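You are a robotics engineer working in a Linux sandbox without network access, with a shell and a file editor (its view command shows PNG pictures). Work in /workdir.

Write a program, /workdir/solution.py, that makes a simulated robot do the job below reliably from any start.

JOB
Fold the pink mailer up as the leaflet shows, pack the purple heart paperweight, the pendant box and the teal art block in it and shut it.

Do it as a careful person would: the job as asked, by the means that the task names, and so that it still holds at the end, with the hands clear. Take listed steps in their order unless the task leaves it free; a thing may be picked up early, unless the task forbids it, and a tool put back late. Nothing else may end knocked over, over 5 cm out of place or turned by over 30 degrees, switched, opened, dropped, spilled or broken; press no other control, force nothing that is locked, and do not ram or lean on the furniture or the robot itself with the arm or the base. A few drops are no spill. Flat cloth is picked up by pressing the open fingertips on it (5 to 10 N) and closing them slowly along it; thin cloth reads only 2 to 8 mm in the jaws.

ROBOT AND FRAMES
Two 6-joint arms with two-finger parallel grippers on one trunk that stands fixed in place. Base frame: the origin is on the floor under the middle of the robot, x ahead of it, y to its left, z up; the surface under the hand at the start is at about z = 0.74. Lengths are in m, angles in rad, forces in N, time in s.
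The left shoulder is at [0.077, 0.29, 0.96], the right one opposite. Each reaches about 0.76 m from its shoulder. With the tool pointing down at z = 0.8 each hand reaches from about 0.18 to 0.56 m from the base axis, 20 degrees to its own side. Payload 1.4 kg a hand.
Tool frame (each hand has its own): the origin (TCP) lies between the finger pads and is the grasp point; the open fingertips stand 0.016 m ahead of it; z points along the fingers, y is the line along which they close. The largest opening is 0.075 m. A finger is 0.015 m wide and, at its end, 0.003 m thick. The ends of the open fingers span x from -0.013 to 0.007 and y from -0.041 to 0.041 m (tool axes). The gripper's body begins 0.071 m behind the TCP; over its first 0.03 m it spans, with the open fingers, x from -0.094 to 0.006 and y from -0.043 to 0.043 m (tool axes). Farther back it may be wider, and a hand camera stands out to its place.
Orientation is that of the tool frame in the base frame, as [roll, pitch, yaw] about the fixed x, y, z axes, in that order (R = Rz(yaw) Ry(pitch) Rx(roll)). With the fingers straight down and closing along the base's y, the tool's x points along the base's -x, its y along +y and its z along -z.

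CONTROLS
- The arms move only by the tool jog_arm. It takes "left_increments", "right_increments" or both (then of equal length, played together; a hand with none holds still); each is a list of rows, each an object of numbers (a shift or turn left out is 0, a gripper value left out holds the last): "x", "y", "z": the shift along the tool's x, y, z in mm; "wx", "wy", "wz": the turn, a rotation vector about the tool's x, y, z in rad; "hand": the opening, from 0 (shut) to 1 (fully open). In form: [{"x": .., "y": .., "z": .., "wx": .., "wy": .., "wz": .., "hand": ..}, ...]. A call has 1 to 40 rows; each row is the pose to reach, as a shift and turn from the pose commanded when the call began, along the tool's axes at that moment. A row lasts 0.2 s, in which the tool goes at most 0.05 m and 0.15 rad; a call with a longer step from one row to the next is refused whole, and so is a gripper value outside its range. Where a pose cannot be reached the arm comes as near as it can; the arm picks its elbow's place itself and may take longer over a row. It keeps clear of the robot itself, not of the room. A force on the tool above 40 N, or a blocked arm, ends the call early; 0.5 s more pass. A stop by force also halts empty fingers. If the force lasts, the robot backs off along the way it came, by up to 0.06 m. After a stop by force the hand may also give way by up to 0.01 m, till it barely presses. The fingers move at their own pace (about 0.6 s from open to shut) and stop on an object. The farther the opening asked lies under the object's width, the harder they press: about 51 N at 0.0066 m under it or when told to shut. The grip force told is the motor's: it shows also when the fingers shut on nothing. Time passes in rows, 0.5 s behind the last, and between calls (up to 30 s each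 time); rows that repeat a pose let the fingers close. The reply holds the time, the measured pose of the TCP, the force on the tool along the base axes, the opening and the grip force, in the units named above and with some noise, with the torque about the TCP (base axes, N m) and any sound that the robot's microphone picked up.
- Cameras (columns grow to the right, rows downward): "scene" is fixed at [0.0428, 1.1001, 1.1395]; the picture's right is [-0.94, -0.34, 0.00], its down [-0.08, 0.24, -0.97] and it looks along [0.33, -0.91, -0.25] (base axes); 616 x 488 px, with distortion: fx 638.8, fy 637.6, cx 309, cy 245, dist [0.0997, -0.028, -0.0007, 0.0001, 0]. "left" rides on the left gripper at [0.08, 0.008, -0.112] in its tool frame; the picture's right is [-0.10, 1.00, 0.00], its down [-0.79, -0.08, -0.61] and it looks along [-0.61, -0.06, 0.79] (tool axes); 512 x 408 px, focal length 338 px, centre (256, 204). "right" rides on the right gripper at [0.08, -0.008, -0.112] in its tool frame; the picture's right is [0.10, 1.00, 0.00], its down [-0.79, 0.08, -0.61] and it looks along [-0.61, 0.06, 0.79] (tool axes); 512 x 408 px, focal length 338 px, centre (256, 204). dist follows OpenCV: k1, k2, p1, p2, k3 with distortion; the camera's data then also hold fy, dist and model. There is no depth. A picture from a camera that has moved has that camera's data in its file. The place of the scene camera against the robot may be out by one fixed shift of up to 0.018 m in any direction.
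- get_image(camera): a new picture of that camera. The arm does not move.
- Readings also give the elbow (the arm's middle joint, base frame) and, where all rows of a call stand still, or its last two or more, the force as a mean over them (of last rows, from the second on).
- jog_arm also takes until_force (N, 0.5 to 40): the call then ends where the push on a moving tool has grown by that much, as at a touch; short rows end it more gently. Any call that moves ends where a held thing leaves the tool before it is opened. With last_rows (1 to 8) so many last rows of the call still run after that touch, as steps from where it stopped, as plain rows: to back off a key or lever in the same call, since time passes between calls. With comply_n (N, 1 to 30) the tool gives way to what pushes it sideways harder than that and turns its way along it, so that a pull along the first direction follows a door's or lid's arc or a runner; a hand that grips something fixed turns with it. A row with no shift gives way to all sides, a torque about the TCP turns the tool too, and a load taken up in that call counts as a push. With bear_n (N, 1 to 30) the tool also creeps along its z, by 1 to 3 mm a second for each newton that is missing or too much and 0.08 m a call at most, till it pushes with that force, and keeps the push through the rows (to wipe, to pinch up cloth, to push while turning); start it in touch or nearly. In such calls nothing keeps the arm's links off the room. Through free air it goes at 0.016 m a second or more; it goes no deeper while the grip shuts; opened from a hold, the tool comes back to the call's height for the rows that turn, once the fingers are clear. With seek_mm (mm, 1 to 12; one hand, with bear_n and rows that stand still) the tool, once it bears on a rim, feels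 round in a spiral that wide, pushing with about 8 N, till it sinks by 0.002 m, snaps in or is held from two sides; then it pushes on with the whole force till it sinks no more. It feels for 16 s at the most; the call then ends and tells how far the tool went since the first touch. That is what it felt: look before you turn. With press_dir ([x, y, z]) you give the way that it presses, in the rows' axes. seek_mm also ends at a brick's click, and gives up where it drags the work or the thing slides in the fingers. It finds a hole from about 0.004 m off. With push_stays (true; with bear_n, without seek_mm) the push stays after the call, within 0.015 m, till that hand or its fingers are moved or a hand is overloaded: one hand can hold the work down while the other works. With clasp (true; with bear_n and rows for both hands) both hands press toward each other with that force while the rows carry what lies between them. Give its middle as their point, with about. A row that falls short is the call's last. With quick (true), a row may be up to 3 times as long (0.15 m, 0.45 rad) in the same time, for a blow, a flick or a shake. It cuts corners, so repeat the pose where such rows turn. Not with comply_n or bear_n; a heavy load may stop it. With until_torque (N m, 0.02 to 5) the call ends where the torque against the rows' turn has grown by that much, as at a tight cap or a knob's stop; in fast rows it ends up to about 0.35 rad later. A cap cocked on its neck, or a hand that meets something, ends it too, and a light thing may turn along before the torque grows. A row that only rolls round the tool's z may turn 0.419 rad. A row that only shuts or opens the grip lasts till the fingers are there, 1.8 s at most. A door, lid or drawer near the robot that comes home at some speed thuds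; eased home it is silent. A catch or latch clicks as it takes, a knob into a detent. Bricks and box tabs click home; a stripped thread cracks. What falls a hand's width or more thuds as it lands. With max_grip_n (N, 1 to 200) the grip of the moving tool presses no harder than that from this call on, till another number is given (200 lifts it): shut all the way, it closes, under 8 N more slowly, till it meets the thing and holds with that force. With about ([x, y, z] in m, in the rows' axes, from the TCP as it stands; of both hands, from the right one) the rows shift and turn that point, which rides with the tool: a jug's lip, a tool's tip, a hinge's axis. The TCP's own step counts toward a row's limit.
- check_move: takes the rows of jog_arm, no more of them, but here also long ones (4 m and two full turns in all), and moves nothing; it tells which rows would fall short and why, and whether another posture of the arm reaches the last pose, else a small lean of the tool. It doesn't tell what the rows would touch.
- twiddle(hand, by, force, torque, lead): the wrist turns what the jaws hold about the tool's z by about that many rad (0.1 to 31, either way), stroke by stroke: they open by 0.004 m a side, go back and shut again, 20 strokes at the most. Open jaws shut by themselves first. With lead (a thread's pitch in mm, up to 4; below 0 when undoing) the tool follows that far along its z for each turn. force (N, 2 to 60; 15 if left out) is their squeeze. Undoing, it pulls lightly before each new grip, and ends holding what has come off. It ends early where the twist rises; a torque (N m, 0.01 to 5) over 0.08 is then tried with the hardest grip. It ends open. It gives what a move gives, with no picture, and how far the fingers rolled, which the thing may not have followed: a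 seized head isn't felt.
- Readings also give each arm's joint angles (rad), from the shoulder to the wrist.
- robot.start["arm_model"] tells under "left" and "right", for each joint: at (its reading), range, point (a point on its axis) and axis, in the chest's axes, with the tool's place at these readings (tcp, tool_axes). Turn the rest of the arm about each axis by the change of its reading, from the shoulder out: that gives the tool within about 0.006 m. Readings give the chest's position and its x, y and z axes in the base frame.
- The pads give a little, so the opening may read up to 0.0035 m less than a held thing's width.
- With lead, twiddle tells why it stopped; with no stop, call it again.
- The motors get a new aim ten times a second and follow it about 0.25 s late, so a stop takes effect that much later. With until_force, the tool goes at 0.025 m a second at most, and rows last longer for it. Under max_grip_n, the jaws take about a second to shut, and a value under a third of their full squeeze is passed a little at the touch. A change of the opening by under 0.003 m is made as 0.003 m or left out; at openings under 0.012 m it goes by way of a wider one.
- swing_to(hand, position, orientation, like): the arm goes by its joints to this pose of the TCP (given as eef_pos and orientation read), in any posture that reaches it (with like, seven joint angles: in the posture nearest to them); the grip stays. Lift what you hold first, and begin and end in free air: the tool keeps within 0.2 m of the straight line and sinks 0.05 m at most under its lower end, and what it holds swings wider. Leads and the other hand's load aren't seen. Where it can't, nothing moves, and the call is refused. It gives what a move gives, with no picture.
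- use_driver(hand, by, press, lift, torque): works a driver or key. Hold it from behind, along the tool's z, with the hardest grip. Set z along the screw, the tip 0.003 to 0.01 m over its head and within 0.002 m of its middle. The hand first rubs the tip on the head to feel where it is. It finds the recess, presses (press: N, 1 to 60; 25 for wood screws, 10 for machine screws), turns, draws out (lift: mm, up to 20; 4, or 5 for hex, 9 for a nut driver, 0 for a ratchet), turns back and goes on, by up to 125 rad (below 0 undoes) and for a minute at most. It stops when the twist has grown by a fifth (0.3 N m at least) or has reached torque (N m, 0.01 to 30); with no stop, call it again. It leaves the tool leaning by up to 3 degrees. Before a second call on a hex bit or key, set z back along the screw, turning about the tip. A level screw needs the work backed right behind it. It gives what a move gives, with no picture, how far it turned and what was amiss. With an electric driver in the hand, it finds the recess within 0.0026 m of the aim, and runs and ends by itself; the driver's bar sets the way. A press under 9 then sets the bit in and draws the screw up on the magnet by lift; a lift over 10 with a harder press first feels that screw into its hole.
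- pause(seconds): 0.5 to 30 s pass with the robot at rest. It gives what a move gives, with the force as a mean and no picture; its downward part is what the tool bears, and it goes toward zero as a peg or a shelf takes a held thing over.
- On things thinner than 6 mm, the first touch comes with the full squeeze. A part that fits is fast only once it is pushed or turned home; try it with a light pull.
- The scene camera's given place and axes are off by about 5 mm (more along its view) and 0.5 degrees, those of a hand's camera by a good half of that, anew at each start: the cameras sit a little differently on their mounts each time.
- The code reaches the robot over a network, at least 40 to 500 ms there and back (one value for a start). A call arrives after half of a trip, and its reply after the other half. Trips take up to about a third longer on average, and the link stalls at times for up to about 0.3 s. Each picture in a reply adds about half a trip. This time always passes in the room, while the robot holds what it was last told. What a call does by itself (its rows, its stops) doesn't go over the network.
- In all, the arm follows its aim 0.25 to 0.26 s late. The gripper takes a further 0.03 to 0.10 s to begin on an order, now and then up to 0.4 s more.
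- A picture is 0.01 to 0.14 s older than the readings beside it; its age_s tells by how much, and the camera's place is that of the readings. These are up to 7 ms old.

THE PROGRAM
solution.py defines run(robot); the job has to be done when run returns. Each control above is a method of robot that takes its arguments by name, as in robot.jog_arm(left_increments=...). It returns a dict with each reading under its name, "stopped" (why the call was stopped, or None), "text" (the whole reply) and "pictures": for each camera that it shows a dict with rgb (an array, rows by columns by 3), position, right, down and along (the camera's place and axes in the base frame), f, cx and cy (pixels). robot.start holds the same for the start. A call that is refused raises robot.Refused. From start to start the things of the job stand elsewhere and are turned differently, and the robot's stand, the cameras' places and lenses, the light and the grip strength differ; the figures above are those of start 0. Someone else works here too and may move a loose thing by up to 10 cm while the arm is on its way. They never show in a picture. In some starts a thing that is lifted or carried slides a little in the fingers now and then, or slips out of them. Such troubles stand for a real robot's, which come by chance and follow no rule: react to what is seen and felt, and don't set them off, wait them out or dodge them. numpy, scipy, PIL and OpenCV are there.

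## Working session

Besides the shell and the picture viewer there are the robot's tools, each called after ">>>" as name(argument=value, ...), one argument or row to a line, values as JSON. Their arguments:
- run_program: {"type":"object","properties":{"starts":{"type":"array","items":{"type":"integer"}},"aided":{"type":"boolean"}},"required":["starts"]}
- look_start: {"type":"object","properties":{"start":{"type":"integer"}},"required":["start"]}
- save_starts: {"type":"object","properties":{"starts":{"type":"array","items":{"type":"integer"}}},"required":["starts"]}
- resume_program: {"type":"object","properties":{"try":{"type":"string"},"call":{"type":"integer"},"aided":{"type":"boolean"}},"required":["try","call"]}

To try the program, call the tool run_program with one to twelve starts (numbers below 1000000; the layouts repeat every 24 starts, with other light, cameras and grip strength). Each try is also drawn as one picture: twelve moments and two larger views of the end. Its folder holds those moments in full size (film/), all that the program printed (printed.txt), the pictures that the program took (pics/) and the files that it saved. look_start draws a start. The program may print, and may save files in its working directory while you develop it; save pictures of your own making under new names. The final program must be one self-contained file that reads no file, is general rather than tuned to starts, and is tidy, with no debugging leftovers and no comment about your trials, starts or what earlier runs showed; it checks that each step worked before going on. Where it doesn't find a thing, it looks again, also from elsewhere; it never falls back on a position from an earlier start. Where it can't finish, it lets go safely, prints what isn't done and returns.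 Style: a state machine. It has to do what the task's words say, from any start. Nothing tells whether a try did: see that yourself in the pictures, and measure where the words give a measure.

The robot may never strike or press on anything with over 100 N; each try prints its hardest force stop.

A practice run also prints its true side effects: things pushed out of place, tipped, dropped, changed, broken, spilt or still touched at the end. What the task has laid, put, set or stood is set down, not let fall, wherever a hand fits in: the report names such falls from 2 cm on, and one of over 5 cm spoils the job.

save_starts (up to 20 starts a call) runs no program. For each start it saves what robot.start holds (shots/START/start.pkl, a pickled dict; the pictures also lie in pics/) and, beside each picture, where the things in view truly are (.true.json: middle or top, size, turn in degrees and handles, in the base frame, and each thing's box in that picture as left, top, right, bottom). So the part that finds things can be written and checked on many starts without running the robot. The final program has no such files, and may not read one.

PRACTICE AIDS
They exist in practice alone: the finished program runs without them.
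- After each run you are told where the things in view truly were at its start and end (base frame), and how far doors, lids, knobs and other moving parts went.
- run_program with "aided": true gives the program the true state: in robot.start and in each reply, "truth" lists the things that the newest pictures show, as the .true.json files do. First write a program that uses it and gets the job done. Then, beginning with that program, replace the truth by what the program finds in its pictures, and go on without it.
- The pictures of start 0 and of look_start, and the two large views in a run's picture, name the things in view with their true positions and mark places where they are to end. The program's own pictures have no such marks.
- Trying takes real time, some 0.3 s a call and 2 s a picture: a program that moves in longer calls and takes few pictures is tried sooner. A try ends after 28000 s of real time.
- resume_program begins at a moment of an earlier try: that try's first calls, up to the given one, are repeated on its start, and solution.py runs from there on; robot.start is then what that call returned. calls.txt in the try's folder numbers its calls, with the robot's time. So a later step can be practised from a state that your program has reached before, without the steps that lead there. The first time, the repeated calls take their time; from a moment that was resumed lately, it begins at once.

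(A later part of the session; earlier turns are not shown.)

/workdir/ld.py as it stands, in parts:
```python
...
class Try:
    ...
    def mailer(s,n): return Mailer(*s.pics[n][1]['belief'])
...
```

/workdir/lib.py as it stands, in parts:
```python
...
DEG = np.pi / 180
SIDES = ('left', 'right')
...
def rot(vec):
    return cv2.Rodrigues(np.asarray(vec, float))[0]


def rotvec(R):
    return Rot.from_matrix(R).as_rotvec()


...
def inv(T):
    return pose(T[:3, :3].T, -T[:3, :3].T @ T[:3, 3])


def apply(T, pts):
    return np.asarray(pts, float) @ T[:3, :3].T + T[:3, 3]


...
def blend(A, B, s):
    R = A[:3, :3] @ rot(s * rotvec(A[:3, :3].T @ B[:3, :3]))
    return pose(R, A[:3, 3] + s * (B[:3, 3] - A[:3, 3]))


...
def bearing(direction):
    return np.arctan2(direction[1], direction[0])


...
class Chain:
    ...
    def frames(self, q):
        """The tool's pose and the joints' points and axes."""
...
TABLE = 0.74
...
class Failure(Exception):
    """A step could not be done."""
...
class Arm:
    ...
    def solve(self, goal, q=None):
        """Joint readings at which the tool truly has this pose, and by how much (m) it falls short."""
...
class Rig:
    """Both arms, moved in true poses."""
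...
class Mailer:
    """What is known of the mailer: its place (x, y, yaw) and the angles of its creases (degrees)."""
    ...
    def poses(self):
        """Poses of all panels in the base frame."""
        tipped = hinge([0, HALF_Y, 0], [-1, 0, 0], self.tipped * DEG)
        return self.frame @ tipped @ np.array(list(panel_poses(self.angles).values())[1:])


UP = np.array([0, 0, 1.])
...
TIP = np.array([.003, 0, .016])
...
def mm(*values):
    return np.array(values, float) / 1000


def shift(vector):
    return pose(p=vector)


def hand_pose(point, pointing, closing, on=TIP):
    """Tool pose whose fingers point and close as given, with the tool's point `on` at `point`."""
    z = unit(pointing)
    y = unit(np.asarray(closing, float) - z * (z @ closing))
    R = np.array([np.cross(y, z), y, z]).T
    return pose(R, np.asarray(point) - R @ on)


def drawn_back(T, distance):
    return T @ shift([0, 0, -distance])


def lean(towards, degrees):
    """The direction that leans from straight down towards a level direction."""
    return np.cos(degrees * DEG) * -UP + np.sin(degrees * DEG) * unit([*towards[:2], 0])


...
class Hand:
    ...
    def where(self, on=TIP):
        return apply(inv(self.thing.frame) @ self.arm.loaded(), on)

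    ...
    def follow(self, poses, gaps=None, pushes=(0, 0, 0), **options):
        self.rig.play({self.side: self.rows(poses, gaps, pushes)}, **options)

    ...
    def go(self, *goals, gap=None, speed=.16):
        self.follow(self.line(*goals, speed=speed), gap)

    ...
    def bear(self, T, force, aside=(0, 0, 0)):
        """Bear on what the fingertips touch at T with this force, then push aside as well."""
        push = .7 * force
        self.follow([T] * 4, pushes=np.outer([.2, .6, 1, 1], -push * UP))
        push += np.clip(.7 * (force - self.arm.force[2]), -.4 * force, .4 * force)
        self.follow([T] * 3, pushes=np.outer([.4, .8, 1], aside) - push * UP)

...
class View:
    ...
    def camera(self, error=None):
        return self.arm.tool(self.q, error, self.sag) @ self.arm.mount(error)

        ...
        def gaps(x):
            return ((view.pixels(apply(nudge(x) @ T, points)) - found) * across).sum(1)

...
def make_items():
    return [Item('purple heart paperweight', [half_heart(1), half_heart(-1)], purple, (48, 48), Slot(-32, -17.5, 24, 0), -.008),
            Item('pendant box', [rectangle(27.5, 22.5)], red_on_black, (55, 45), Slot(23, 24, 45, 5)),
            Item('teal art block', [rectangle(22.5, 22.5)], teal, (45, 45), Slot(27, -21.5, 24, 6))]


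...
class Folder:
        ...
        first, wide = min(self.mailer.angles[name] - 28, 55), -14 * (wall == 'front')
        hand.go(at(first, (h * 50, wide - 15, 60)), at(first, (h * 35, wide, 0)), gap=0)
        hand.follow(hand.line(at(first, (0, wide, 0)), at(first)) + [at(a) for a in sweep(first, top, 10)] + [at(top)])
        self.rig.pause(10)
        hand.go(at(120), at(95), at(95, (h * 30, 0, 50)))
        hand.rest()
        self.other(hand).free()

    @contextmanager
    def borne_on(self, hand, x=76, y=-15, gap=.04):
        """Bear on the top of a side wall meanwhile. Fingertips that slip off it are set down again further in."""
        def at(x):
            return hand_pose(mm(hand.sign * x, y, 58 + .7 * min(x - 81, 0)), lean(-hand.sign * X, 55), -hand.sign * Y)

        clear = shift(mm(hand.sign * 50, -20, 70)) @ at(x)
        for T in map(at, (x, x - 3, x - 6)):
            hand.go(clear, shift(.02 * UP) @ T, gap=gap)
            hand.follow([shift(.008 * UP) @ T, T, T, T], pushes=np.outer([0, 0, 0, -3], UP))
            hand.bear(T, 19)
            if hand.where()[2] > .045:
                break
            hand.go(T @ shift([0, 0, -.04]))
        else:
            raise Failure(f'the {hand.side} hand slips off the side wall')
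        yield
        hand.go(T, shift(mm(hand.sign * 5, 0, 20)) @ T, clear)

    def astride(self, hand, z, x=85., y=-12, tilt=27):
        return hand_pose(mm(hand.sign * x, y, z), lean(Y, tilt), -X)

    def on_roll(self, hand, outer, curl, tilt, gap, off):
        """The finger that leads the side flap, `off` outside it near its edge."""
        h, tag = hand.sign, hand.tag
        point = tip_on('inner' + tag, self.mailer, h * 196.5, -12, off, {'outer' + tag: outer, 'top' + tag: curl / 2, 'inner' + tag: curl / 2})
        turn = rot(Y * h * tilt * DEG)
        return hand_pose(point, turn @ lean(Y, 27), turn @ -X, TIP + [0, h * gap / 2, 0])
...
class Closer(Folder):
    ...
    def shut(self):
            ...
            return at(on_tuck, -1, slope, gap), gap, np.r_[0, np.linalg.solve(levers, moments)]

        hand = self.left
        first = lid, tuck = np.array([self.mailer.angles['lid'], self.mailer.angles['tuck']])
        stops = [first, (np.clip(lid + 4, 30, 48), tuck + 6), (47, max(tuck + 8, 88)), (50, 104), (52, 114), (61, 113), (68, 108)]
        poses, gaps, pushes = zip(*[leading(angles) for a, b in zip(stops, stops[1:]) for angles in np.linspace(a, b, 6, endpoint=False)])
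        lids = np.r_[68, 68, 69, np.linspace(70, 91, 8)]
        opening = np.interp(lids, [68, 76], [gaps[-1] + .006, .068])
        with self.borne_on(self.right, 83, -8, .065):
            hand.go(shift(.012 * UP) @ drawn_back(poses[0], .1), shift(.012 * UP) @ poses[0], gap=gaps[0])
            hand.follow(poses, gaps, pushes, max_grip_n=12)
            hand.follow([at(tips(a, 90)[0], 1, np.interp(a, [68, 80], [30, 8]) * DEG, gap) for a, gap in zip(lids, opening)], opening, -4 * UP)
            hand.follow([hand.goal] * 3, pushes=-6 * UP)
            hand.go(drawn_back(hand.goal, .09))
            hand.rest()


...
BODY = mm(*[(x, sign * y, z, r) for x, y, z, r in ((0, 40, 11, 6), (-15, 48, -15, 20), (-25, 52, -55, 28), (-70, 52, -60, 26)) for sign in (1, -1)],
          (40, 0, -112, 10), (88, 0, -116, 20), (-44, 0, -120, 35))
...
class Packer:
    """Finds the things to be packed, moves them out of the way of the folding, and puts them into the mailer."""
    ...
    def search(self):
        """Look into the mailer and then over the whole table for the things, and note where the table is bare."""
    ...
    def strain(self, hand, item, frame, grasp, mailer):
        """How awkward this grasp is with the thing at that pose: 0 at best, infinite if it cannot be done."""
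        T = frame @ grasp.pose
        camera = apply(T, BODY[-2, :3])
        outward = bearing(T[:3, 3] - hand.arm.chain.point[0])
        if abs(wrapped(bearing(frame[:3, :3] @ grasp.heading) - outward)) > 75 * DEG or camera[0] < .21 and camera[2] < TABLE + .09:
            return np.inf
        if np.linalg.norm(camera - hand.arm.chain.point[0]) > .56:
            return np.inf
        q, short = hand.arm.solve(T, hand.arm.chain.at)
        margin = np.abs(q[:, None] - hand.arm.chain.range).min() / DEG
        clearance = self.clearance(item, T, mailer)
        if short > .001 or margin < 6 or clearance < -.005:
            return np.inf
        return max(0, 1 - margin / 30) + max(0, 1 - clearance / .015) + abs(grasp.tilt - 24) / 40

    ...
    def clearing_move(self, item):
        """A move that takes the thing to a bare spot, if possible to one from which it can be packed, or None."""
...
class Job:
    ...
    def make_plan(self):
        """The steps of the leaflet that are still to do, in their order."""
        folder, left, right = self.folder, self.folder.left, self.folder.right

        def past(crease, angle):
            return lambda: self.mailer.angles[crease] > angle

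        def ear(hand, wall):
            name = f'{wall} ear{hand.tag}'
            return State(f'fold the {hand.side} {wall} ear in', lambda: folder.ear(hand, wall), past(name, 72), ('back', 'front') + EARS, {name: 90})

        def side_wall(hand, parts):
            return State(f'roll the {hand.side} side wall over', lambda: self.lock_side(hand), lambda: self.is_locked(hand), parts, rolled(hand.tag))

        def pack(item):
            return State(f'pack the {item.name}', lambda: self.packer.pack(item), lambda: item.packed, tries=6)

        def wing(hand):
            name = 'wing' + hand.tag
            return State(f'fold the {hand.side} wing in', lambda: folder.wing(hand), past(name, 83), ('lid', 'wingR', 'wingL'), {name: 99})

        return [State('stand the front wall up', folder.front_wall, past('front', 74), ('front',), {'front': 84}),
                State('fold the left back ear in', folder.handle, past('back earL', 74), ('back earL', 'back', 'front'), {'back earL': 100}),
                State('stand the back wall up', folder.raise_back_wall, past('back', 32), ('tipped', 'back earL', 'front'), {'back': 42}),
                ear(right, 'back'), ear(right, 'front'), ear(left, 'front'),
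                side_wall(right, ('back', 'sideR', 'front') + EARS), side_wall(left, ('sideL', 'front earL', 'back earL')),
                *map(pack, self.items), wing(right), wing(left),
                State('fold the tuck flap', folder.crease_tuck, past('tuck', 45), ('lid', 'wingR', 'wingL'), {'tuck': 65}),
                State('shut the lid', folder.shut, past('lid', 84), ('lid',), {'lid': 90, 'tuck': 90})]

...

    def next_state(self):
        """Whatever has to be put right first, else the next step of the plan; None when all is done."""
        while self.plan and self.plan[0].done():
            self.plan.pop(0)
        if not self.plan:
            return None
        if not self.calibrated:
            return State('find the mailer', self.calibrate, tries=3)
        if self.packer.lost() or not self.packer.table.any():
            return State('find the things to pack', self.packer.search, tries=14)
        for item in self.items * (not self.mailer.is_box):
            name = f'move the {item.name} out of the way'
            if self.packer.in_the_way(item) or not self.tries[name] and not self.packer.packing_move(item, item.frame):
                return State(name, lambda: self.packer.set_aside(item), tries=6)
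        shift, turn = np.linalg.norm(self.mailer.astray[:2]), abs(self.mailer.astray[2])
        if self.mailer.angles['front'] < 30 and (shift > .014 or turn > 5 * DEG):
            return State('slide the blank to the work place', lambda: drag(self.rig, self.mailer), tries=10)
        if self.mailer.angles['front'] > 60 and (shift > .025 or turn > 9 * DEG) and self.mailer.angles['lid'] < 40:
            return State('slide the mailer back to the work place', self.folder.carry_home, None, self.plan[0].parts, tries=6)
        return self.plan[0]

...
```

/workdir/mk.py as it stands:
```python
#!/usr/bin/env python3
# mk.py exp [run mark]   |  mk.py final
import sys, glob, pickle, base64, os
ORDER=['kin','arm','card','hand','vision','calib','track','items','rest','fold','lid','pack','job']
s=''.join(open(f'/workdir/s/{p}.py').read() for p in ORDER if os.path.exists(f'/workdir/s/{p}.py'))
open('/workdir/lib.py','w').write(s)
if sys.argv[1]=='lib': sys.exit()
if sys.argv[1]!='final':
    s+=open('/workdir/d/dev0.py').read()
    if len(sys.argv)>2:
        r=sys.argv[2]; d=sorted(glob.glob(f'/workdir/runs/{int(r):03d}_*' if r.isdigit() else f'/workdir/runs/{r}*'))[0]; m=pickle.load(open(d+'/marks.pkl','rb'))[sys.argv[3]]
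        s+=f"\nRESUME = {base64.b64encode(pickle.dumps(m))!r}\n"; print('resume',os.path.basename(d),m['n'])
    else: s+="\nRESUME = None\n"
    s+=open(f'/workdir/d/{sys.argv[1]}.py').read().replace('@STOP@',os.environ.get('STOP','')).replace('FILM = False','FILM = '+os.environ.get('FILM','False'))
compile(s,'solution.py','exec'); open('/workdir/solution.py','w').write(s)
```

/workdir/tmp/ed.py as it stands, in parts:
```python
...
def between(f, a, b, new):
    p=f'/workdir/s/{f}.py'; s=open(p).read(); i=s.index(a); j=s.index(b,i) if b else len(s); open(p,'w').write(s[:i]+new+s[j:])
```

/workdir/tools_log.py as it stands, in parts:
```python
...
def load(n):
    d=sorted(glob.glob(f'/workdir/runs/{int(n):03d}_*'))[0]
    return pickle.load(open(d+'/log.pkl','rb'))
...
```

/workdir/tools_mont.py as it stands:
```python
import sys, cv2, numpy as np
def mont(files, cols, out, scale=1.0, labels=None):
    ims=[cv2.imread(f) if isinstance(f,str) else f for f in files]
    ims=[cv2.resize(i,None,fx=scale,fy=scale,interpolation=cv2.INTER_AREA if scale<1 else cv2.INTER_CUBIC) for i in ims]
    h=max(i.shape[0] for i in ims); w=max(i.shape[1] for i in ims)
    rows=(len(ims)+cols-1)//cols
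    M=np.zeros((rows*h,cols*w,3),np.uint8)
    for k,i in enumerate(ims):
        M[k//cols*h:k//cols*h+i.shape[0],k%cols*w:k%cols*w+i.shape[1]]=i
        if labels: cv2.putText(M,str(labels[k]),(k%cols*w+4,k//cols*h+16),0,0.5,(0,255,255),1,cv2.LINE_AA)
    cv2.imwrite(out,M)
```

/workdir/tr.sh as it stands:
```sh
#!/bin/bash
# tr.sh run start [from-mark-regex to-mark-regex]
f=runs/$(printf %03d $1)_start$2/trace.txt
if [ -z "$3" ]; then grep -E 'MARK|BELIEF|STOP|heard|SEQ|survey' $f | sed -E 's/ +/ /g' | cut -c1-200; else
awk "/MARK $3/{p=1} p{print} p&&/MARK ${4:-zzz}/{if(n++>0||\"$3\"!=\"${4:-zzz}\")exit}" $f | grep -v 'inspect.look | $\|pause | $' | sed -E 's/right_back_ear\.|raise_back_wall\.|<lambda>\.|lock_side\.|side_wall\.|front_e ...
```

```bash
cd /workdir && cat > tmp/e3.py <<'EOF'
from tmp.ed import *
between('fold', '''    @contextmanager
    def borne_on''', '''    def astride''', '''    @contextmanager
    def borne_on(self, hand, x=76, y=-15, gap=.04):
        """Bear on the top of a side wall meanwhile. Fingertips that slip off it or too far in are set down anew."""
        point = mm(hand.sign * x, y, min(64, 9 + .7 * x))
        for _ in range(3):
            T = hand_pose(point, lean(-hand.sign * X, 55), -hand.sign * Y)
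            hand.go(shift(mm(hand.sign * 50, -20, 70)) @ T, shift(.02 * UP) @ T, gap=gap)
            hand.follow([shift(.008 * UP) @ T, T, T, T], pushes=np.outer([0, 0, 0, -1.5], UP))
            hand.bear(T, 19)
            inward, _, height = hand.where() * [hand.sign, 0, 1]
            if height > .05 and inward > (.08 if x > 80 else .06):
                break
            hand.go(drawn_back(T, .02))
            point += -hand.sign * .003 * X if height < .05 else (height - point[2]) * UP + hand.sign * .001 * X
        else:
            raise Failure(f'the {hand.side} hand finds no hold on the side wall')
        yield
        hand.go(T, shift(mm(hand.sign * 5, 0, 20)) @ T, shift(mm(hand.sign * 50, -20, 70)) @ T)

''')
sub('lid','borne_on(self.right, 83, -8, .065)','borne_on(self.right, 84, -12, .06)')
sub('lid','''            hand.follow(poses, gaps, pushes, max_grip_n=12)
''','''            hand.follow(poses, gaps, pushes, max_grip_n=12)
            if np.linalg.norm(hand.where() - apply(poses[-1], TIP)) > .014:
                hand.follow(poses[::-2], gaps[::-2])
                raise Failure('the lid jams')
''')
sub('job',"and self.mailer.angles['lid'] < 40:","and self.mailer.angles['lid'] < 12:")
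sub('job',"past('lid', 84), ('lid',), {'lid': 90, 'tuck': 90})]","self.is_shut, ('lid', 'wingR', 'wingL'), {'lid': 90, 'tuck': 90})]")
sub('job','''    def next_state''','''    def is_shut(self):
        return self.mailer.angles['lid'] > 84 and min(self.mailer.angles[name] for name in ('tuck', 'wingL', 'wingR')) > 70

    def next_state''')
EOF
./py tmp/e3.py; ./py mk.py j1 073_start1 shut_lid1; W=230 ./tr.sh 73 7 move_heart1 zzz | head -40
```

```text
resume 073_start1 582
MARK move_heart1 68
 69 80 reach_for.park.swing.swing | 
 70 81 reach_for.park.swing.swing | 
 71 83 set_aside.reach_for.swing.swing | 
 72 84 set_aside.reach_for | |l [-346 83 69] d[-1 1 1] g75.0/0 F1
 73 0 set_aside.reach_for.look | 
 74 87 set_aside.carry | |l [-315 77 5] d[0 0 1] g75.0/0 F1
 75 89 set_aside.carry.grip | |l [-316 78 4] d[0 0 0] g47.0/41 F1
 76 92 set_aside.carry purp=(296, 252, 772, -165.0, 0) | 
 78 93 set_aside.carry.renew.swing | |l [-332 60 28] d[0 0 0] g46.7/41 F1
 79 94 set_aside.carry | 
 81 95 set_aside.carry.renew.swing | |l [-332 60 28] d[0 0 0] g46.7/41 F0
 82 97 withdraw.free | |r [ 226 -160 223] d[0 0 0] g75.0/0 F0
 83 98 withdraw.free | |l [-332 60 28] d[0 0 0] g46.7/41 F0
 84 99 withdraw.free purp=(272, 265, 836, -164.0, 0) | |l [-353 42 92] d[ 0 1 -1] g46.7/41 F2
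 85 101 withdraw | |r [ 225 -160 223] d[0 0 0] g75.0/0 F0
 86 102 withdraw.park.swing.swing | 
 87 104 withdraw purp=(271, 266, 963, -164.0, 0) | |l [-354 41 219] d[-1 0 -1] g46.7/41 F1
 88 105 withdraw.park.swing.swing purp=(262, 372, 968, -135.0, 24) | 
 89 108 inspect.rest | |r [ 69 -19 215] d[ 2 -1 0] g75.0/0 F0
 90 110 inspect.rest purp=(231, 351, 748, -91.0, 0) | |l [-247 86 216] d[-2 -1 1] g74.7/0 F2
 # BELIEF [338. -95. -71.] tip=0 [None, [505, 222, 79], [303, -313, 38]] cpu 2
MARK find_things_to_pack2 92
 93 114 search.park.swing.swing | 
 94 115 search.park.swing.swing | 
 95 116 search.swing.swing | 
 96 0 search.look | 
 97 118 search.swing.swing | 
 98 0 search.look | 
 99 120 search.swing.swing | 
 100 0 search.look | 
 101 122 search.swing.swing | 
 102 0 search.look | 
 103 124 search.park.swing.swing | 
 104 125 search.swing.swing | 
 105 0 search.look | 
 106 127 search.swing.swing | 
 107 0 search.look | 
 108 129 search.swing.swing | 
 109 0 search.look | 
```

>>> resume_program(
  try="073_start1",
  call=582,
  aided=true,
)

```text
start 1: the program ran to its end; ended at 1235 s after 20 calls; force stops 0; side effects: none; picture: runs/076_start1/film.png
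truly, at the start (base frame, m): pink mailer middle [0.47, -0.022, 0.741], turned -97.0 degrees; purple heart paperweight middle [0.373, 0.234, 0.748], turned 162.0 degrees; pink mailer inside top [0.474, -0.023, 0.743], turned -97.0 degrees; pendant box middle [0.624, 0.162, 0.748], turned 97.0 degrees; teal art block middle [0.36, -0.284, 0.748], turned 119.0 degrees; pink mailer right front ear middle [0.378, -0.119, 0.741], turned to -0.0 degrees (shut 90.0, open 0.0); pink mailer left front ear middle [0.405, 0.094, 0.741], turned to -0.0 degrees (shut 90.0, open 0.0); pink mailer front wall middle [0.39, -0.012, 0.741], turned to 0.0 degrees (shut 90.0, open 0.0); pink mailer right outer wall middle [0.455, -0.139, 0.741], turned to -0.0 degrees (shut 90.0, open 0.0); pink mailer right wall top middle [0.451, -0.171, 0.741], turned to -0.0 degrees (shut 90.0, open 0.0); pink mailer right inner wall middle [0.447, -0.202, 0.741], turned to -0.0 degrees (shut 90.0, open 0.0); pink mailer left outer wall middle [0.484, 0.094, 0.741], turned to -0.0 degrees (shut 90.0, open 0.0); pink mailer left wall top middle [0.488, 0.126, 0.741], turned to -0.0 degrees (shut 90.0, open 0.0); pink mailer left inner wall middle [0.492, 0.158, 0.741], turned to -0.0 degrees (shut 90.0, open 0.0); pink mailer right back ear middle [0.535, -0.139, 0.741], turned to 0.0 degrees (shut 90.0, open 0.0); pink mailer back wall middle [0.55, -0.032, 0.741], turned to -0.0 degrees (shut 90.0, open 0.0)
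truly, at the end (base frame, m): pink mailer left wall top middle [0.439, 0.093, 0.8], turned to 82.6 degrees (shut 90.0, open 0.0); pink mailer right wall top middle [0.416, -0.075, 0.799], turned to 94.1 degrees (shut 90.0, open 0.0); pink mailer left lid wing middle [0.439, 0.082, 0.776], turned to 98.5 degrees (shut 90.0, open 0.0); pink mailer right outer wall middle [0.416, -0.079, 0.771], turned to 89.6 degrees (shut 90.0, open 0.0); pink mailer left outer wall middle [0.439, 0.097, 0.771], turned to 89.6 degrees (shut 90.0, open 0.0); pink mailer left inner wall middle [0.438, 0.09, 0.772], turned to 96.6 degrees (shut 90.0, open 0.0); pink mailer right lid wing middle [0.419, -0.065, 0.776], turned to 98.1 degrees (shut 90.0, open 0.0); pink mailer right inner wall middle [0.417, -0.072, 0.771], turned to 85.1 degrees (shut 90.0, open 0.0); pink mailer lid middle [0.428, 0.009, 0.797], turned to 91.4 degrees (shut 90.0, open 0.0); pink mailer front wall middle [0.376, 0.016, 0.77], turned to 89.3 degrees (shut 90.0, open 0.0); pink mailer tuck flap middle [0.379, 0.015, 0.77], turned to 88.1 degrees (shut 90.0, open 0.0); pink mailer back wall middle [0.478, 0.002, 0.771], turned to 91.1 degrees (shut 90.0, open 0.0); gold paste cup middle [0.41, 0.49, 0.768], turned -40.0 degrees; small riser cup middle [0.493, 0.49, 0.76], turned -20.0 degrees; red paste cup middle [0.576, 0.49, 0.768], turned -90.0 degrees
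truly, parts that move: pink mailer right front ear turns from 90 (shut) to 0 (open) degrees: -0 at the start, -0 to -0 on the way, -0 at the end; pink mailer left front ear turns from 90 (shut) to 0 (open) degrees: -0 at the start, -0 to -0 on the way, -0 at the end; pink mailer front wall turns from 90 (shut) to 0 (open) degrees: 0 at the start, 0 to 89.7 on the way, 89.3 at the end; pink mailer right outer wall turns from 90 (shut) to 0 (open) degrees: -0 at the start, -0 to 90.4 on the way, 89.6 at the end; pink mailer right wall top turns from 90 (shut) to 0 (open) degrees: -0 at the start, -0 to 95 on the way, 94.1 at the end; pink mailer right inner wall turns from 90 (shut) to 0 (open) degrees: -0 at the start, -0 to 96.1 on the way, 85.1 at the end; pink mailer left outer wall turns from 90 (shut) to 0 (open) degrees: -0 at the start, -0 to 89.6 on the way, 89.6 at the end; pink mailer left wall top turns from 90 (shut) to 0 (open) degrees: -0 at the start, -0 to 82.9 on the way, 82.6 at the end
The mailer is folded, packed and shut.
```

View /workdir/runs/076_start1/film.png

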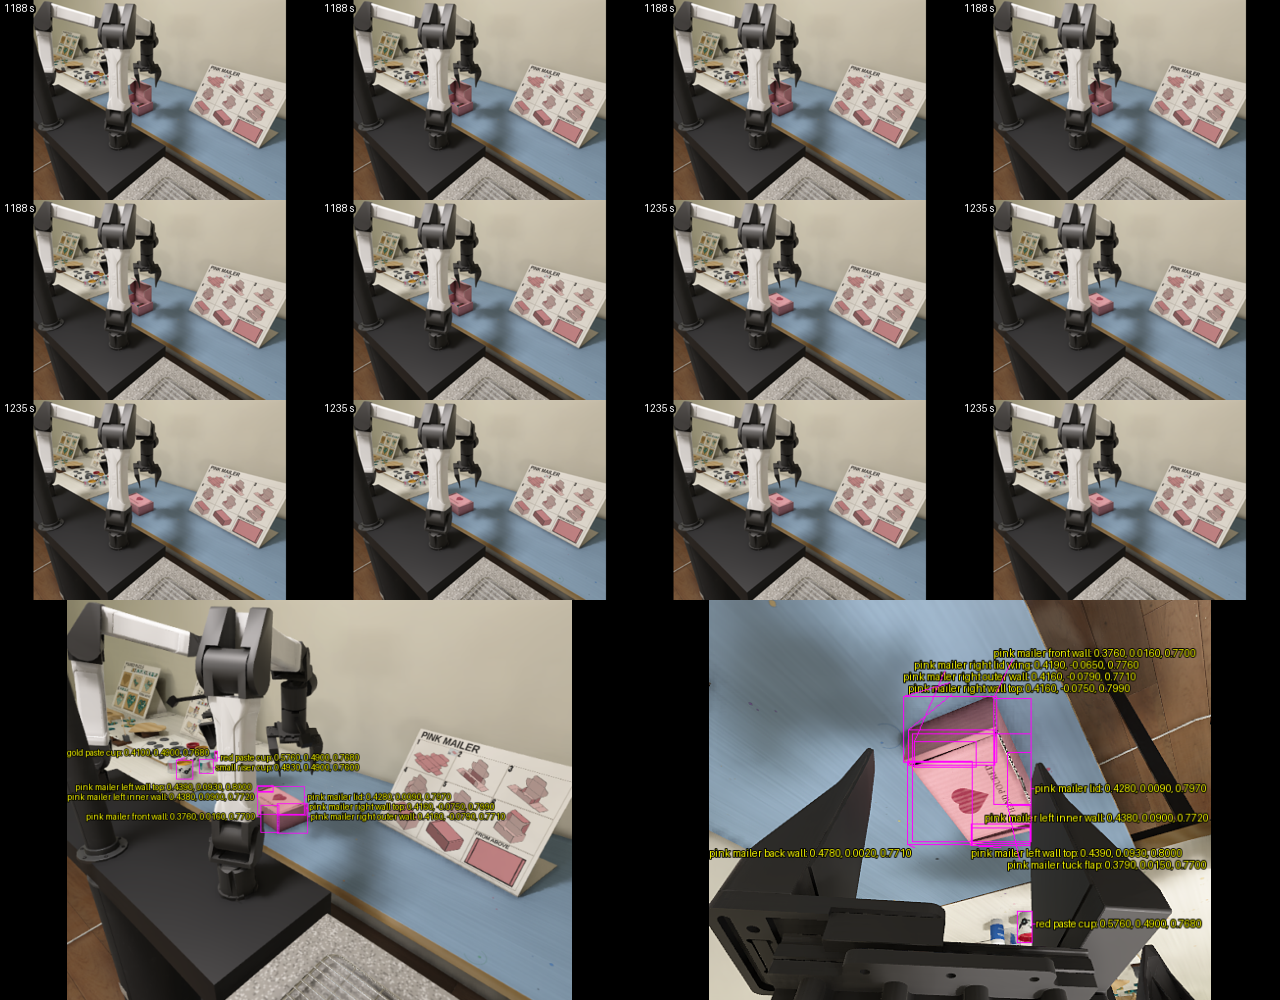

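```bash
cd /workdir; ./tr.sh 76 1 shut_lid1 end | grep -v '| $'; grep -n "meet the robot" -r runs/073_start7/printed.txt | head -3 | cut -c1-400
```

```text
MARK shut_lid1 582
 583 1193 borne_on purp=(400, 50, 751, -141.0, 0) pend=(444, -15, 751, 174.0, 0) teal=(398, -16, 751, 174.0, 0) | feR=90 F=90 oR=90 tR=83 iR=96 beR=90 feL=89 B=91 oL=90 i
 584 1194 borne_on | |r [ 82 -12 66] d[-2 0 2] g60.6/0 F4
 585 1196 borne_on.bear | tR=92 iR=88 |r [ 80 -14 66] d[-4 -2 2] g60.6/0 F16
 586 1197 borne_on.bear | tR=95 iR=85 M=420,9,-95,t0 |r [ 80 -14 65] d[-4 -2 1] g60.6/0 F17
 587 1199 borne_on | |r [ 99 -11 74] d[-1 1 -2] g60.6/0 F1
 588 1201 borne_on | |r [ 86 -15 88] d[ 1 -3 3] g60.6/0 F1
 589 1202 borne_on | |r [ 85 -13 65] d[ 0 -1 1] g60.6/0 F3
 590 1204 borne_on.bear | |r [ 82 -14 65] d[-3 -2 1] g60.6/0 F14
 591 1206 borne_on.bear | |r [ 82 -14 66] d[-3 -2 1] g60.6/0 F18
 592 1209 shut | |l [ 1 52 186] d[ 1 -1 1] g50.5/0 F2
 593 1218 shut purp=(407, 50, 751, -143.0, 0) pend=(450, -16, 751, 171.0, 0) teal=(402, -16, 751, 173.0, 0) | lid=68 wR=105 tuck=109 M=427,8,-98,t0 |l [ -2 -25 80] d[-2 6
 594 1221 shut | lid=91 wR=98 tuck=88 |l [ 0 -52 55] d[0 4 1] g68.4/0 F4
 595 1222 shut | |l [ 0 -52 55] d[0 4 1] g68.4/1 F6
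 596 1224 shut | |l [-76 -62 105] d[-3 1 -1] g68.4/0 F1
 597 1228 shut.rest | M=427,9,-98,t0 |l [-142 -94 216] d[2 1 1] g75.1/0 F2
 598 1230 borne_on | M=428,9,-98,t0 |r [137 -31 133] d[ 2 1 -2] g60.6/0 F1
 599 1233 inspect.rest | |r [185 -64 216] d[0 1 1] g74.5/0 F2
 600 1234 inspect.rest | |l [-142 -93 216] d[2 1 1] g75.1/0 F1
 # BELIEF [429. 12. -98.] front=86 tuck=120 front earR=97 back earR=86 wingR=98 front earL=95 wingL=95 tip=0 [[401, 48, -98, 'P'], [448, -15, -2, 'P'], [398, -8, 85, 'P']
MARK end 602
1:Trying to move the purple heart paperweight out of the way: left hand out of reach, approached as far as the arm can: row 2 (row 2: the arm would meet the robot's body; short by 0.003 m and 0.122 rad)
```

```bash
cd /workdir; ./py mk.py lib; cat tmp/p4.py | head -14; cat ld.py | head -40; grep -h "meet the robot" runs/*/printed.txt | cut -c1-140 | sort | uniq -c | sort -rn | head
```

```text
from ld import *
import zlib
t=Try(sys.argv[1],sys.argv[2]); mk=t.marks[sys.argv[3]]; st=mk['state']
class R: start=t.start
rig=Rig(R)
for s in SIDES: rig[s].__dict__.update(mk['arms'][s])
m=Mailer(st['place'],st['angles']); items=make_items(); P=Packer(rig,m,items)
for i,(f,p) in zip(items,st['items']): i.frame,i.packed=f,p
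P.table=np.frombuffer(zlib.decompress(st['table']),bool).reshape(P.table.shape).astype('f4')
im=np.zeros(P.table.shape+(3,),'u1'); im[P.table>0]=(160,100,50); im[P.work_room()<.001]+=np.array([0,40,60],'u1')
b=np.zeros(P.table.shape,'u1')
for T,slab in zip(m.poses(),SLABS): paint(b,apply(T,slab))
im[b>0]=(200,150,255)
for it in items:
# load a try: views with the arm state of that moment
import sys,glob,pickle; sys.path.insert(0,'/workdir')
from lib import *
from tools_mont import mont
def folder(r,k=None): return sorted(glob.glob(f'/workdir/runs/{int(r):03d}_start{"*" if k is None else k}'))[0]
class Try:
    def __init__(s,r,k=None):
        s.d=folder(r,k); s.log=pickle.load(open(s.d+'/log.pkl','rb')); s.marks=pickle.load(open(s.d+'/marks.pkl','rb')); s.start=next(iter(s.marks.values()))['start']
        s.pics={rep['n']:(k['camera'],rep) for n,k,rep in s.log[1:] if n=='get_image'}
    def where(s,w,cams=SIDES): return [n for n,(c,r) in s.pics.items() if w in r['where'] and c in cams]
    def view(s,n):
        c,rep=s.pics[n]; arm=Arm(s.start,c); arm.__dict__.update(rep['arms'][c]); return View(rep['pictures'][c],arm)
    def bgr(s,n): c,rep=s.pics[n]; return np.ascontiguousarray(rep['pictures'][c]['rgb'][...,::-1])
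    def truth(s,n): return {t['name']:t for t in s.pics[n][1].get('truth',[])}
    def mailer(s,n): return Mailer(*s.pics[n][1]['belief'])
def outline(im,view,item,T,c):
    for part in item.parts:
        p=view.project(apply(T,part)); cv2.polylines(im,[cv2.convexHull((p*16).astype('i4'))],True,c,1,cv2.LINE_AA,4); cv2.polylines(im,[cv2.convexHull((p[1::2]*16).astype('i4'))],True,c,1,cv2.LINE_AA,4)
def draw(im,view,m,c=(0,255,255)):
    for T,slab in zip(m.poses(),SLABS):
        cv2.polylines(im,[(view.project(apply(T,slab[len(slab)//2:])).clip(-3000,3000)*16).astype('i4')],True,c,1,cv2.LINE_AA,4)
      6 Trying to slide the blank to the work place: right hand out of reach, approached as far as the arm can: row 2 (row 2: the arm would meet the
      2 Trying to slide the blank to the work place: right hand out of reach, approached as far as the arm can: row 1 (row 1: the arm would meet the
      1 Trying to move the purple heart paperweight out of the way: left hand out of reach, approached as far as the arm can: row 2 (row 2: the arm 
      1 <run_path>.Failure: left hand out of reach, approached as far as the arm can: row 1 (row 1: the arm would meet the robot's body; short by 0.
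```

```bash
cd /workdir && cat > tmp/p5.py <<'EOF'
from ld import *
import zlib
t=Try(sys.argv[1],sys.argv[2]); mk=t.marks[sys.argv[3]]; st=mk['state']
class R: start=t.start
rig=Rig(R)
for s in SIDES: rig[s].__dict__.update(mk['arms'][s])
m=Mailer(st['place'],st['angles']); items=make_items(); P=Packer(rig,m,items)
for i,(f,p) in zip(items,st['items']): i.frame,i.packed=f,p
P.table=np.frombuffer(zlib.decompress(st['table']),bool).reshape(P.table.shape).astype('f4')
it=items[int(sys.argv[4])]; mv=P.clearing_move(it); print(mv.hand.side,mv.grasp.tilt)
for s in np.linspace(0,1,9):
    F=shift(.024*UP)@blend(it.frame,mv.goal,s); T=F@mv.grasp.pose; q,sh=mv.hand.arm.solve(T,mv.hand.arm.chain.at)
    print(np.round(F[:3,3],3),round(bearing(F[:3,:3]@mv.grasp.heading)/DEG),'cam',np.round(apply(T,BODY[-2,:3]),3),np.round(q/DEG), np.round(mv.hand.arm.chain.frames(q)[1][3:],3).tolist())
EOF
./py tmp/p5.py 73 7 move_heart1 0; grep -l "meet the robot" runs/*/printed.txt
```

```text
left 24
[0.313 0.225 0.764] -78 cam [0.284 0.359 0.854] [ 10.  10. 143.  15.  71. -69.] [[0.287, 0.261, 1.028], [0.34, 0.252, 0.964], [0.306, 0.246, 0.923]]
[0.31  0.226 0.764] -70 cam [0.263 0.356 0.854] [ 10.   8. 146.  11.  73. -61.] [[0.275, 0.262, 1.028], [0.331, 0.252, 0.966], [0.3, 0.247, 0.923]]
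[0.307 0.228 0.764] -62 cam [0.243 0.35  0.854] [ 10.   6. 148.   8.  75. -52.] [[0.264, 0.263, 1.027], [0.323, 0.252, 0.968], [0.295, 0.248, 0.924]]
[0.304 0.23  0.764] -54 cam [0.224 0.342 0.854] [ 11.   4. 151.   5.  77. -43.] [[0.254, 0.263, 1.026], [0.315, 0.251, 0.97], [0.289, 0.248, 0.924]]
[0.302 0.232 0.764] -46 cam [0.207 0.332 0.854] [ 11.   3. 153.   2.  80. -35.] [[0.244, 0.263, 1.025], [0.308, 0.25, 0.972], [0.284, 0.248, 0.924]]
[0.299 0.234 0.764] -38 cam [0.191 0.32  0.854] [ 12.   1. 155.  -0.  83. -27.] [[0.236, 0.262, 1.024], [0.301, 0.247, 0.973], [0.279, 0.248, 0.925]]
[0.296 0.236 0.764] -30 cam [0.177 0.306 0.854] [ 13.   0. 156.  -2.  87. -18.] [[0.229, 0.26, 1.024], [0.294, 0.245, 0.974], [0.274, 0.247, 0.925]]
[0.293 0.238 0.764] -23 cam [0.166 0.291 0.854] [ 14.  -1. 158.  -3.  90. -10.] [[0.223, 0.258, 1.023], [0.289, 0.241, 0.974], [0.27, 0.246, 0.925]]
[0.29  0.24  0.764] -15 cam [0.157 0.275 0.854] [ 16.  -2. 158.  -3.  94.  -2.] [[0.218, 0.256, 1.023], [0.284, 0.238, 0.974], [0.266, 0.245, 0.925]]
runs/015_start4/printed.txt
runs/070_start5/printed.txt
runs/073_start7/printed.txt
```

```bash
cd /workdir && cat > tmp/e4.py <<'EOF'
from tmp.ed import *
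sub('pack',' or camera[0] < .21 and camera[2] < TABLE + .09:',' or camera[0] < .215:')
EOF
./py tmp/e4.py; ./py mk.py lib; ./py tmp/p1.py
```

```text
 0 | purp l t24 s0.0 >0.51,0.25 h-6 | pend l t45 s0.5 >0.60,0.20 h15 | teal stays 0.2s
 1 | purp l t24 s0.0 >0.52,0.25 h-6 | pend l t24 s0.0 >0.61,0.20 h15 | teal r t24 s0.0 >0.42,-0.36 h-9 0.4s
 2 | purp l t24 s0.0 >0.51,0.25 h-6 | pend l t24 s0.0 >0.60,0.20 h14 | teal r t24 s0.0 >0.41,-0.36 h-10 0.4s
 3 | purp r t45 s0.6 >0.41,-0.36 h-10 | pend l t24 s0.0 >0.61,0.24 h-6 | teal r t24 s0.0 >0.39,-0.45 h-24 0.3s
 4 | purp l t24 s0.0 >0.51,0.25 h-6 | pend stays | teal r t24 s0.5 >0.41,-0.36 h-10 0.2s
 5 | purp NONE spots=673 best=inf | pend l t24 s0.0 >0.60,0.20 h15 | teal r t24 s0.0 >0.41,-0.36 h-10 0.2s
 6 | purp stays | pend l t24 s0.0 >0.60,0.20 h14 | teal stays 0.2s
 7 | purp l t24 s0.0 >0.60,0.23 h-7 | pend stays | teal r t12 s0.3 >0.41,-0.36 h-10 0.3s
 8 | purp l t24 s0.0 >0.51,0.25 h-6 | pend l t45 s0.5 >0.60,0.20 h15 | teal stays 0.2s
 9 | purp l t24 s0.0 >0.51,0.25 h-6 | pend stays | teal r t24 s0.0 >0.42,-0.36 h-9 0.3s
10 | purp l t24 s0.0 >0.64,0.18 h-12 | pend l t24 s0.0 >0.57,0.25 h19 | teal stays 0.2s
11 | purp l t24 s0.0 >0.58,0.25 h-5 | pend l t24 s0.0 >0.64,0.18 h-12 | teal r t24 s0.0 >0.41,-0.36 h-10 0.3s
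12 | purp r t24 s0.9 >0.39,-0.45 h-24 | pend l t24 s0.0 >0.60,0.20 h15 | teal stays 0.2s
13 | purp l t24 s0.0 >0.51,0.25 h-6 | pend stays | teal stays 0.2s
14 | purp l t24 s0.0 >0.54,0.25 h-6 | pend l t45 s0.6 >0.63,0.21 h-9 | teal stays 0.2s
15 | purp stays | pend l t24 s0.0 >0.51,0.25 h-6 | teal stays 2.0s
16 | purp stays | pend l t45 s0.5 >0.60,0.20 h-10 | teal stays 0.2s
17 | purp l t24 s0.0 >0.60,0.24 h-6 | pend l t24 s0.0 >0.51,0.25 h19 | teal r t24 s0.0 >0.42,-0.36 h-9 0.6s
18 | purp l t24 s0.0 >0.51,0.25 h-6 | pend stays | teal r t24 s0.0 >0.42,-0.36 h-9 0.1s
19 | purp stays | pend l t24 s0.0 >0.60,0.19 h-12 | teal stays 0.1s
20 | purp l t45 s0.5 >0.60,0.20 h-10 | pend l t24 s0.0 >0.52,0.23 h16 | teal stays 1.4s
21 | purp r t24 s0.0 >0.35,-0.51 h-36 | pend l t24 s0.0 >0.60,0.20 h15 | teal stays 0.3s
22 | purp stays | pend l t24 s0.0 >0.61,0.24 h19 | teal r t24 s0.0 >0.42,-0.36 h-9 0.2s
23 | purp l t24 s0.0 >0.51,0.25 h-6 | pend l t24 s0.0 >0.60,0.20 h15 | teal stays 0.3s
```

```bash
cd /workdir && cat > d/c1.py <<'EOF'

def run(robot):
    rig = Rig(robot); out = []; shown = 0
    for side, sg in (('left', 1), ('right', -1)):
        arm = rig[side]
        for tilt in (12, 24, 45):
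            for y in ((.05, .15, .25, .35, .45) if sg > 0 else (.1, .25, .4)):
                for head in (-80, -55, -30, 0, 30, 60):
                    h = rot(sg * head * DEG * UP) @ X
                    xs = np.linspace(.42, .18, 25)
                    Ts = [hand_pose([.42, sg * y, TABLE + .15], lean(h, tilt), np.cross(UP, h))] + [hand_pose([x, sg * y, TABLE + .004], lean(h, tilt), np.cross(UP, h)) for x in xs]
                    rows = []
                    for T in Ts:
                        s = inv(arm.aim) @ T; rows.append(dict(zip(('x', 'y', 'z', 'wx', 'wy', 'wz'), np.r_[s[:3, 3] * 1000, rotvec(s[:3, :3])].tolist())))
                    try: r = robot.check_move(**{side + '_increments': rows})
                    except robot.Refused as e: r = {'text': 'REFUSED ' + str(e)}
                    if shown < 2: print(r['text'][:700], list(r)); shown += 1
                    out.append((side, tilt, sg * y, sg * head, Ts, r['text']))
    pickle.dump(out, open('chk.pkl', 'wb'))
EOF
./py mk.py c1
```

```text
(no output)
```

>>> run_program(
  starts=[5],
)

```text
start 5: the program ran to its end; ended at 10 s after 144 calls; force stops 0; side effects: none; picture: runs/077_start5/film.png
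truly, at the start (base frame, m): pink mailer middle [0.28, 0.03, 0.741], turned -96.0 degrees; purple heart paperweight middle [0.25, 0.289, 0.748], turned 17.0 degrees; pink mailer inside top [0.284, 0.029, 0.743], turned -96.0 degrees; pendant box middle [0.528, 0.16, 0.748], turned -102.0 degrees; teal art block middle [0.398, -0.298, 0.748], turned -91.0 degrees; pink mailer right back ear middle [0.347, -0.086, 0.741], turned to 0.0 degrees (shut 90.0, open 0.0); pink mailer right wall top middle [0.264, -0.119, 0.741], turned to -0.0 degrees (shut 90.0, open 0.0); pink mailer left wall top middle [0.297, 0.179, 0.741], turned to -0.0 degrees (shut 90.0, open 0.0); pink mailer left inner wall middle [0.3, 0.21, 0.741], turned to -0.0 degrees (shut 90.0, open 0.0); pink mailer right outer wall middle [0.268, -0.087, 0.741], turned to -0.0 degrees (shut 90.0, open 0.0); pink mailer right inner wall middle [0.261, -0.151, 0.741], turned to -0.0 degrees (shut 90.0, open 0.0); pink mailer left back ear middle [0.371, 0.128, 0.741], turned to 0.0 degrees (shut 90.0, open 0.0); pink mailer left outer wall middle [0.293, 0.146, 0.741], turned to -0.0 degrees (shut 90.0, open 0.0); pink mailer right lid wing middle [0.428, -0.085, 0.741], turned to 0.0 degrees (shut 90.0, open 0.0); pink mailer left lid wing middle [0.45, 0.11, 0.741], turned to 0.0 degrees (shut 90.0, open 0.0); pink mailer left front ear middle [0.213, 0.145, 0.741], turned to -0.0 degrees (shut 90.0, open 0.0)
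truly, at the end (base frame, m): pink mailer middle [0.28, 0.03, 0.741], turned -96.0 degrees; purple heart paperweight middle [0.25, 0.289, 0.748], turned 17.0 degrees; pink mailer inside top [0.284, 0.029, 0.743], turned -96.0 degrees; pendant box middle [0.528, 0.16, 0.748], turned -102.0 degrees; teal art block middle [0.398, -0.298, 0.748], turned -91.0 degrees; pink mailer right back ear middle [0.347, -0.086, 0.741], turned to 0.0 degrees (shut 90.0, open 0.0); pink mailer right wall top middle [0.264, -0.119, 0.741], turned to -0.0 degrees (shut 90.0, open 0.0); pink mailer left wall top middle [0.297, 0.179, 0.741], turned to -0.0 degrees (shut 90.0, open 0.0); pink mailer left inner wall middle [0.3, 0.21, 0.741], turned to -0.0 degrees (shut 90.0, open 0.0); pink mailer right outer wall middle [0.268, -0.087, 0.741], turned to -0.0 degrees (shut 90.0, open 0.0); pink mailer right inner wall middle [0.261, -0.151, 0.741], turned to -0.0 degrees (shut 90.0, open 0.0); pink mailer left back ear middle [0.371, 0.128, 0.741], turned to 0.0 degrees (shut 90.0, open 0.0); pink mailer left outer wall middle [0.293, 0.146, 0.741], turned to -0.0 degrees (shut 90.0, open 0.0); pink mailer right lid wing middle [0.428, -0.085, 0.741], turned to 0.0 degrees (shut 90.0, open 0.0); pink mailer left lid wing middle [0.45, 0.11, 0.741], turned to 0.0 degrees (shut 90.0, open 0.0); pink mailer left front ear middle [0.213, 0.145, 0.741], turned to -0.0 degrees (shut 90.0, open 0.0)
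truly, parts that move: pink mailer right back ear turns from 90 (shut) to 0 (open) degrees: 0 at the start, 0 to 0 on the way, 0 at the end; pink mailer right wall top turns from 90 (shut) to 0 (open) degrees: -0 at the start, -0 to -0 on the way, -0 at the end; pink mailer left wall top turns from 90 (shut) to 0 (open) degrees: -0 at the start, -0 to -0 on the way, -0 at the end; pink mailer left inner wall turns from 90 (shut) to 0 (open) degrees: -0 at the start, -0 to -0 on the way, -0 at the end; pink mailer right outer wall turns from 90 (shut) to 0 (open) degrees: -0 at the start, -0 to -0 on the way, -0 at the end; pink mailer right inner wall turns from 90 (shut) to 0 (open) degrees: -0 at the start, -0 to -0 on the way, -0 at the end; pink mailer left back ear turns from 90 (shut) to 0 (open) degrees: 0 at the start, 0 to 0 on the way, 0 at the end; pink mailer left outer wall turns from 90 (shut) to 0 (open) degrees: -0 at the start, -0 to -0 on the way, -0 at the end
left hand would fall short: row 22, 23, 24, 25, 26 (row 22: the arm would meet the robot's body; short by 0.01 m and 0.0 rad; no clear posture reaches the last pose from here) ['stopped', 'text', 'left hand would fall short', 'pictures']
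left hand would fall short: row 21, 22, 23, 24, 25, 26 (row 21: the arm would meet the robot's body; short by 0.005 m and 0.0 rad; no clear posture reaches the last pose from here) ['stopped', 'text', 'left hand would fall short', 'pictures']
```

```bash
cd /workdir && cat > tmp/c2.py <<'EOF'
from lib import *
import pickle,re
out=pickle.load(open('runs/077_start5/chk.pkl','rb'))
cur=None
for side,tilt,y,head,Ts,text in out:
    if (side,tilt,y)!=cur: print(); print(side[0],tilt,f'{y:5.2f}',end=': '); cur=(side,tilt,y)
    m=re.search(r'\(row (\d+): ([^;]*);',text)
    if not m: print(f'{head:4d} ok              ',end='|'); continue
    k=int(m[1])-1; c=apply(Ts[k],BODY[-2,:3])
    print(f"{head:4d} {'B' if 'body' in m[2] else 'r'} x{Ts[k][0,3]*100:2.0f} c{c[0]*100:3.0f},{c[1]*100:3.0f},{c[2]*100:2.0f}",end='|')
EOF
./py tmp/c2.py
```

```text
l 12  0.05:  -80 B x22 c 20, 16,86| -55 B x23 c 17, 14,86| -30 B x26 c 16, 11,86|   0 B x28 c 17,  5,86|  30 B x27 c 17, -1,86|  60 B x23 c 17, -5,86|
l 12  0.15:  -80 B x22 c 20, 26,86| -55 B x23 c 17, 24,86| -30 B x26 c 16, 21,86|   0 B x28 c 17, 15,86|  30 B x27 c 17,  9,86|  60 B x23 c 17,  5,86|
l 12  0.25:  -80 B x22 c 20, 36,86| -55 B x23 c 17, 34,86| -30 B x26 c 16, 31,86|   0 B x28 c 17, 25,86|  30 B x27 c 17, 19,86|  60 B x23 c 17, 15,86|
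l 12  0.35:  -80 B x22 c 20, 46,86| -55 B x22 c 16, 44,86| -30 B x26 c 16, 41,86|   0 B x28 c 17, 35,86|  30 B x27 c 17, 29,86|  60 B x23 c 17, 25,86|
l 12  0.45:  -80 r x23 c 21, 56,86| -55 B x22 c 16, 54,86| -30 B x20 c 10, 51,86|   0 B x18 c  7, 45,86|  30 B x27 c 17, 39,86|  60 B x23 c 17, 35,86|
l 24  0.05:  -80 B x22 c 20, 18,83| -55 B x24 c 16, 16,83| -30 B x28 c 17, 12,83|   0 B x30 c 17,  5,83|  30 B x29 c 18, -2,83|  60 r x25 c 18, -6,83|
l 24  0.15:  -80 B x22 c 20, 28,83| -55 B x24 c 16, 26,83| -30 B x28 c 17, 22,83|   0 B x30 c 17, 15,83|  30 B x29 c 18,  8,83|  60 B x25 c 18,  4,83|
l 24  0.25:  -80 B x22 c 20, 38,83| -55 B x24 c 16, 36,83| -30 B x28 c 17, 32,83|   0 B x30 c 17, 25,83|  30 B x29 c 18, 18,83|  60 B x25 c 18, 14,83|
l 24  0.35:  -80 B x22 c 20, 48,83| -55 B x23 c 15, 46,83| -30 B x28 c 17, 42,83|   0 B x30 c 17, 35,83|  30 B x29 c 18, 28,83|  60 B x25 c 18, 24,83|
l 24  0.45:  -80 r x30 c 28, 58,83| -55 B x22 c 14, 56,83| -30 B x22 c 11, 52,83|   0 B x20 c  7, 45,83|  30 B x29 c 18, 38,83|  60 B x25 c 18, 34,83|
l 45  0.05:  -80 B x23 c 20, 20,78| -55 B x24 c 16, 18,78| -30 B x29 c 17, 13,78|   0 B x31 c 17,  5,78|  30 r x41 c 29, -3,78|  60 r x42 c 34, -8,92|
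l 45  0.15:  -80 B x23 c 20, 30,78| -55 B x24 c 16, 28,78| -30 B x29 c 17, 23,78|   0 B x31 c 17, 15,78|  30 B x30 c 18,  7,78|  60 r x29 c 21,  2,78|
l 45  0.25:  -80 B x23 c 20, 40,78| -55 B x24 c 16, 38,78| -30 B x29 c 17, 33,78|   0 B x31 c 17, 25,78|  30 B x30 c 18, 17,78|  60 B x25 c 17, 12,78|
l 45  0.35:  -80 r x31 c 28, 50,78| -55 B x23 c 15, 48,78| -30 B x29 c 17, 43,78|   0 B x31 c 17, 35,78|  30 B x30 c 18, 27,78|  60 B x25 c 17, 22,78|
l 45  0.45:  -80 r x42 c 39, 60,92| -55 r x25 c 17, 58,78| -30 B x23 c 11, 53,78|   0 B x22 c  8, 45,78|  30 B x30 c 18, 37,78|  60 B x25 c 17, 32,78|
r 12 -0.10:   80 B x22 c 20,-21,86|  55 B x23 c 17,-19,86|  30 B x26 c 16,-16,86|   0 B x28 c 17,-10,86| -30 B x27 c 17, -4,86| -60 B x23 c 17, -0,86|
r 12 -0.25:   80 B x22 c 20,-36,86|  55 B x23 c 17,-34,86|  30 B x26 c 16,-31,86|   0 B x28 c 17,-25,86| -30 B x27 c 17,-19,86| -60 B x23 c 17,-15,86|
r 12 -0.40:   80 B x22 c 20,-51,86|  55 B x22 c 16,-49,86|  30 B x20 c 10,-46,86|   0 B x28 c 17,-40,86| -30 B x27 c 17,-34,86| -60 B x23 c 17,-30,86|
r 24 -0.10:   80 B x22 c 20,-23,83|  55 B x24 c 16,-21,83|  30 B x28 c 17,-17,83|   0 B x30 c 17,-10,83| -30 B x29 c 18, -3,83| -60 B x25 c 18,  1,83|
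r 24 -0.25:   80 B x22 c 20,-38,83|  55 B x24 c 16,-36,83|  30 B x28 c 17,-32,83|   0 B x30 c 17,-25,83| -30 B x29 c 18,-18,83| -60 B x25 c 18,-14,83|
r 24 -0.40:   80 r x23 c 21,-53,83|  55 B x23 c 15,-51,83|  30 B x22 c 11,-47,83|   0 B x30 c 17,-40,83| -30 B x29 c 18,-33,83| -60 B x25 c 18,-29,83|
r 45 -0.10:   80 B x23 c 20,-25,78|  55 B x24 c 16,-23,78|  30 B x29 c 17,-18,78|   0 B x31 c 17,-10,78| -30 B x30 c 18, -2,78| -60 r x33 c 25,  3,78|
r 45 -0.25:   80 B x23 c 20,-40,78|  55 B x24 c 16,-38,78|  30 B x29 c 17,-33,78|   0 B x31 c 17,-25,78| -30 B x30 c 18,-17,78| -60 B x25 c 17,-12,78|
r 45 -0.40:   80 r x39 c 36,-55,78|  55 B x23 c 15,-53,78|  30 B x23 c 11,-48,78|   0 B x31 c 17,-40,78| -30 B x30 c 18,-32,78| -60 B x25 c 17,-27,78|
```

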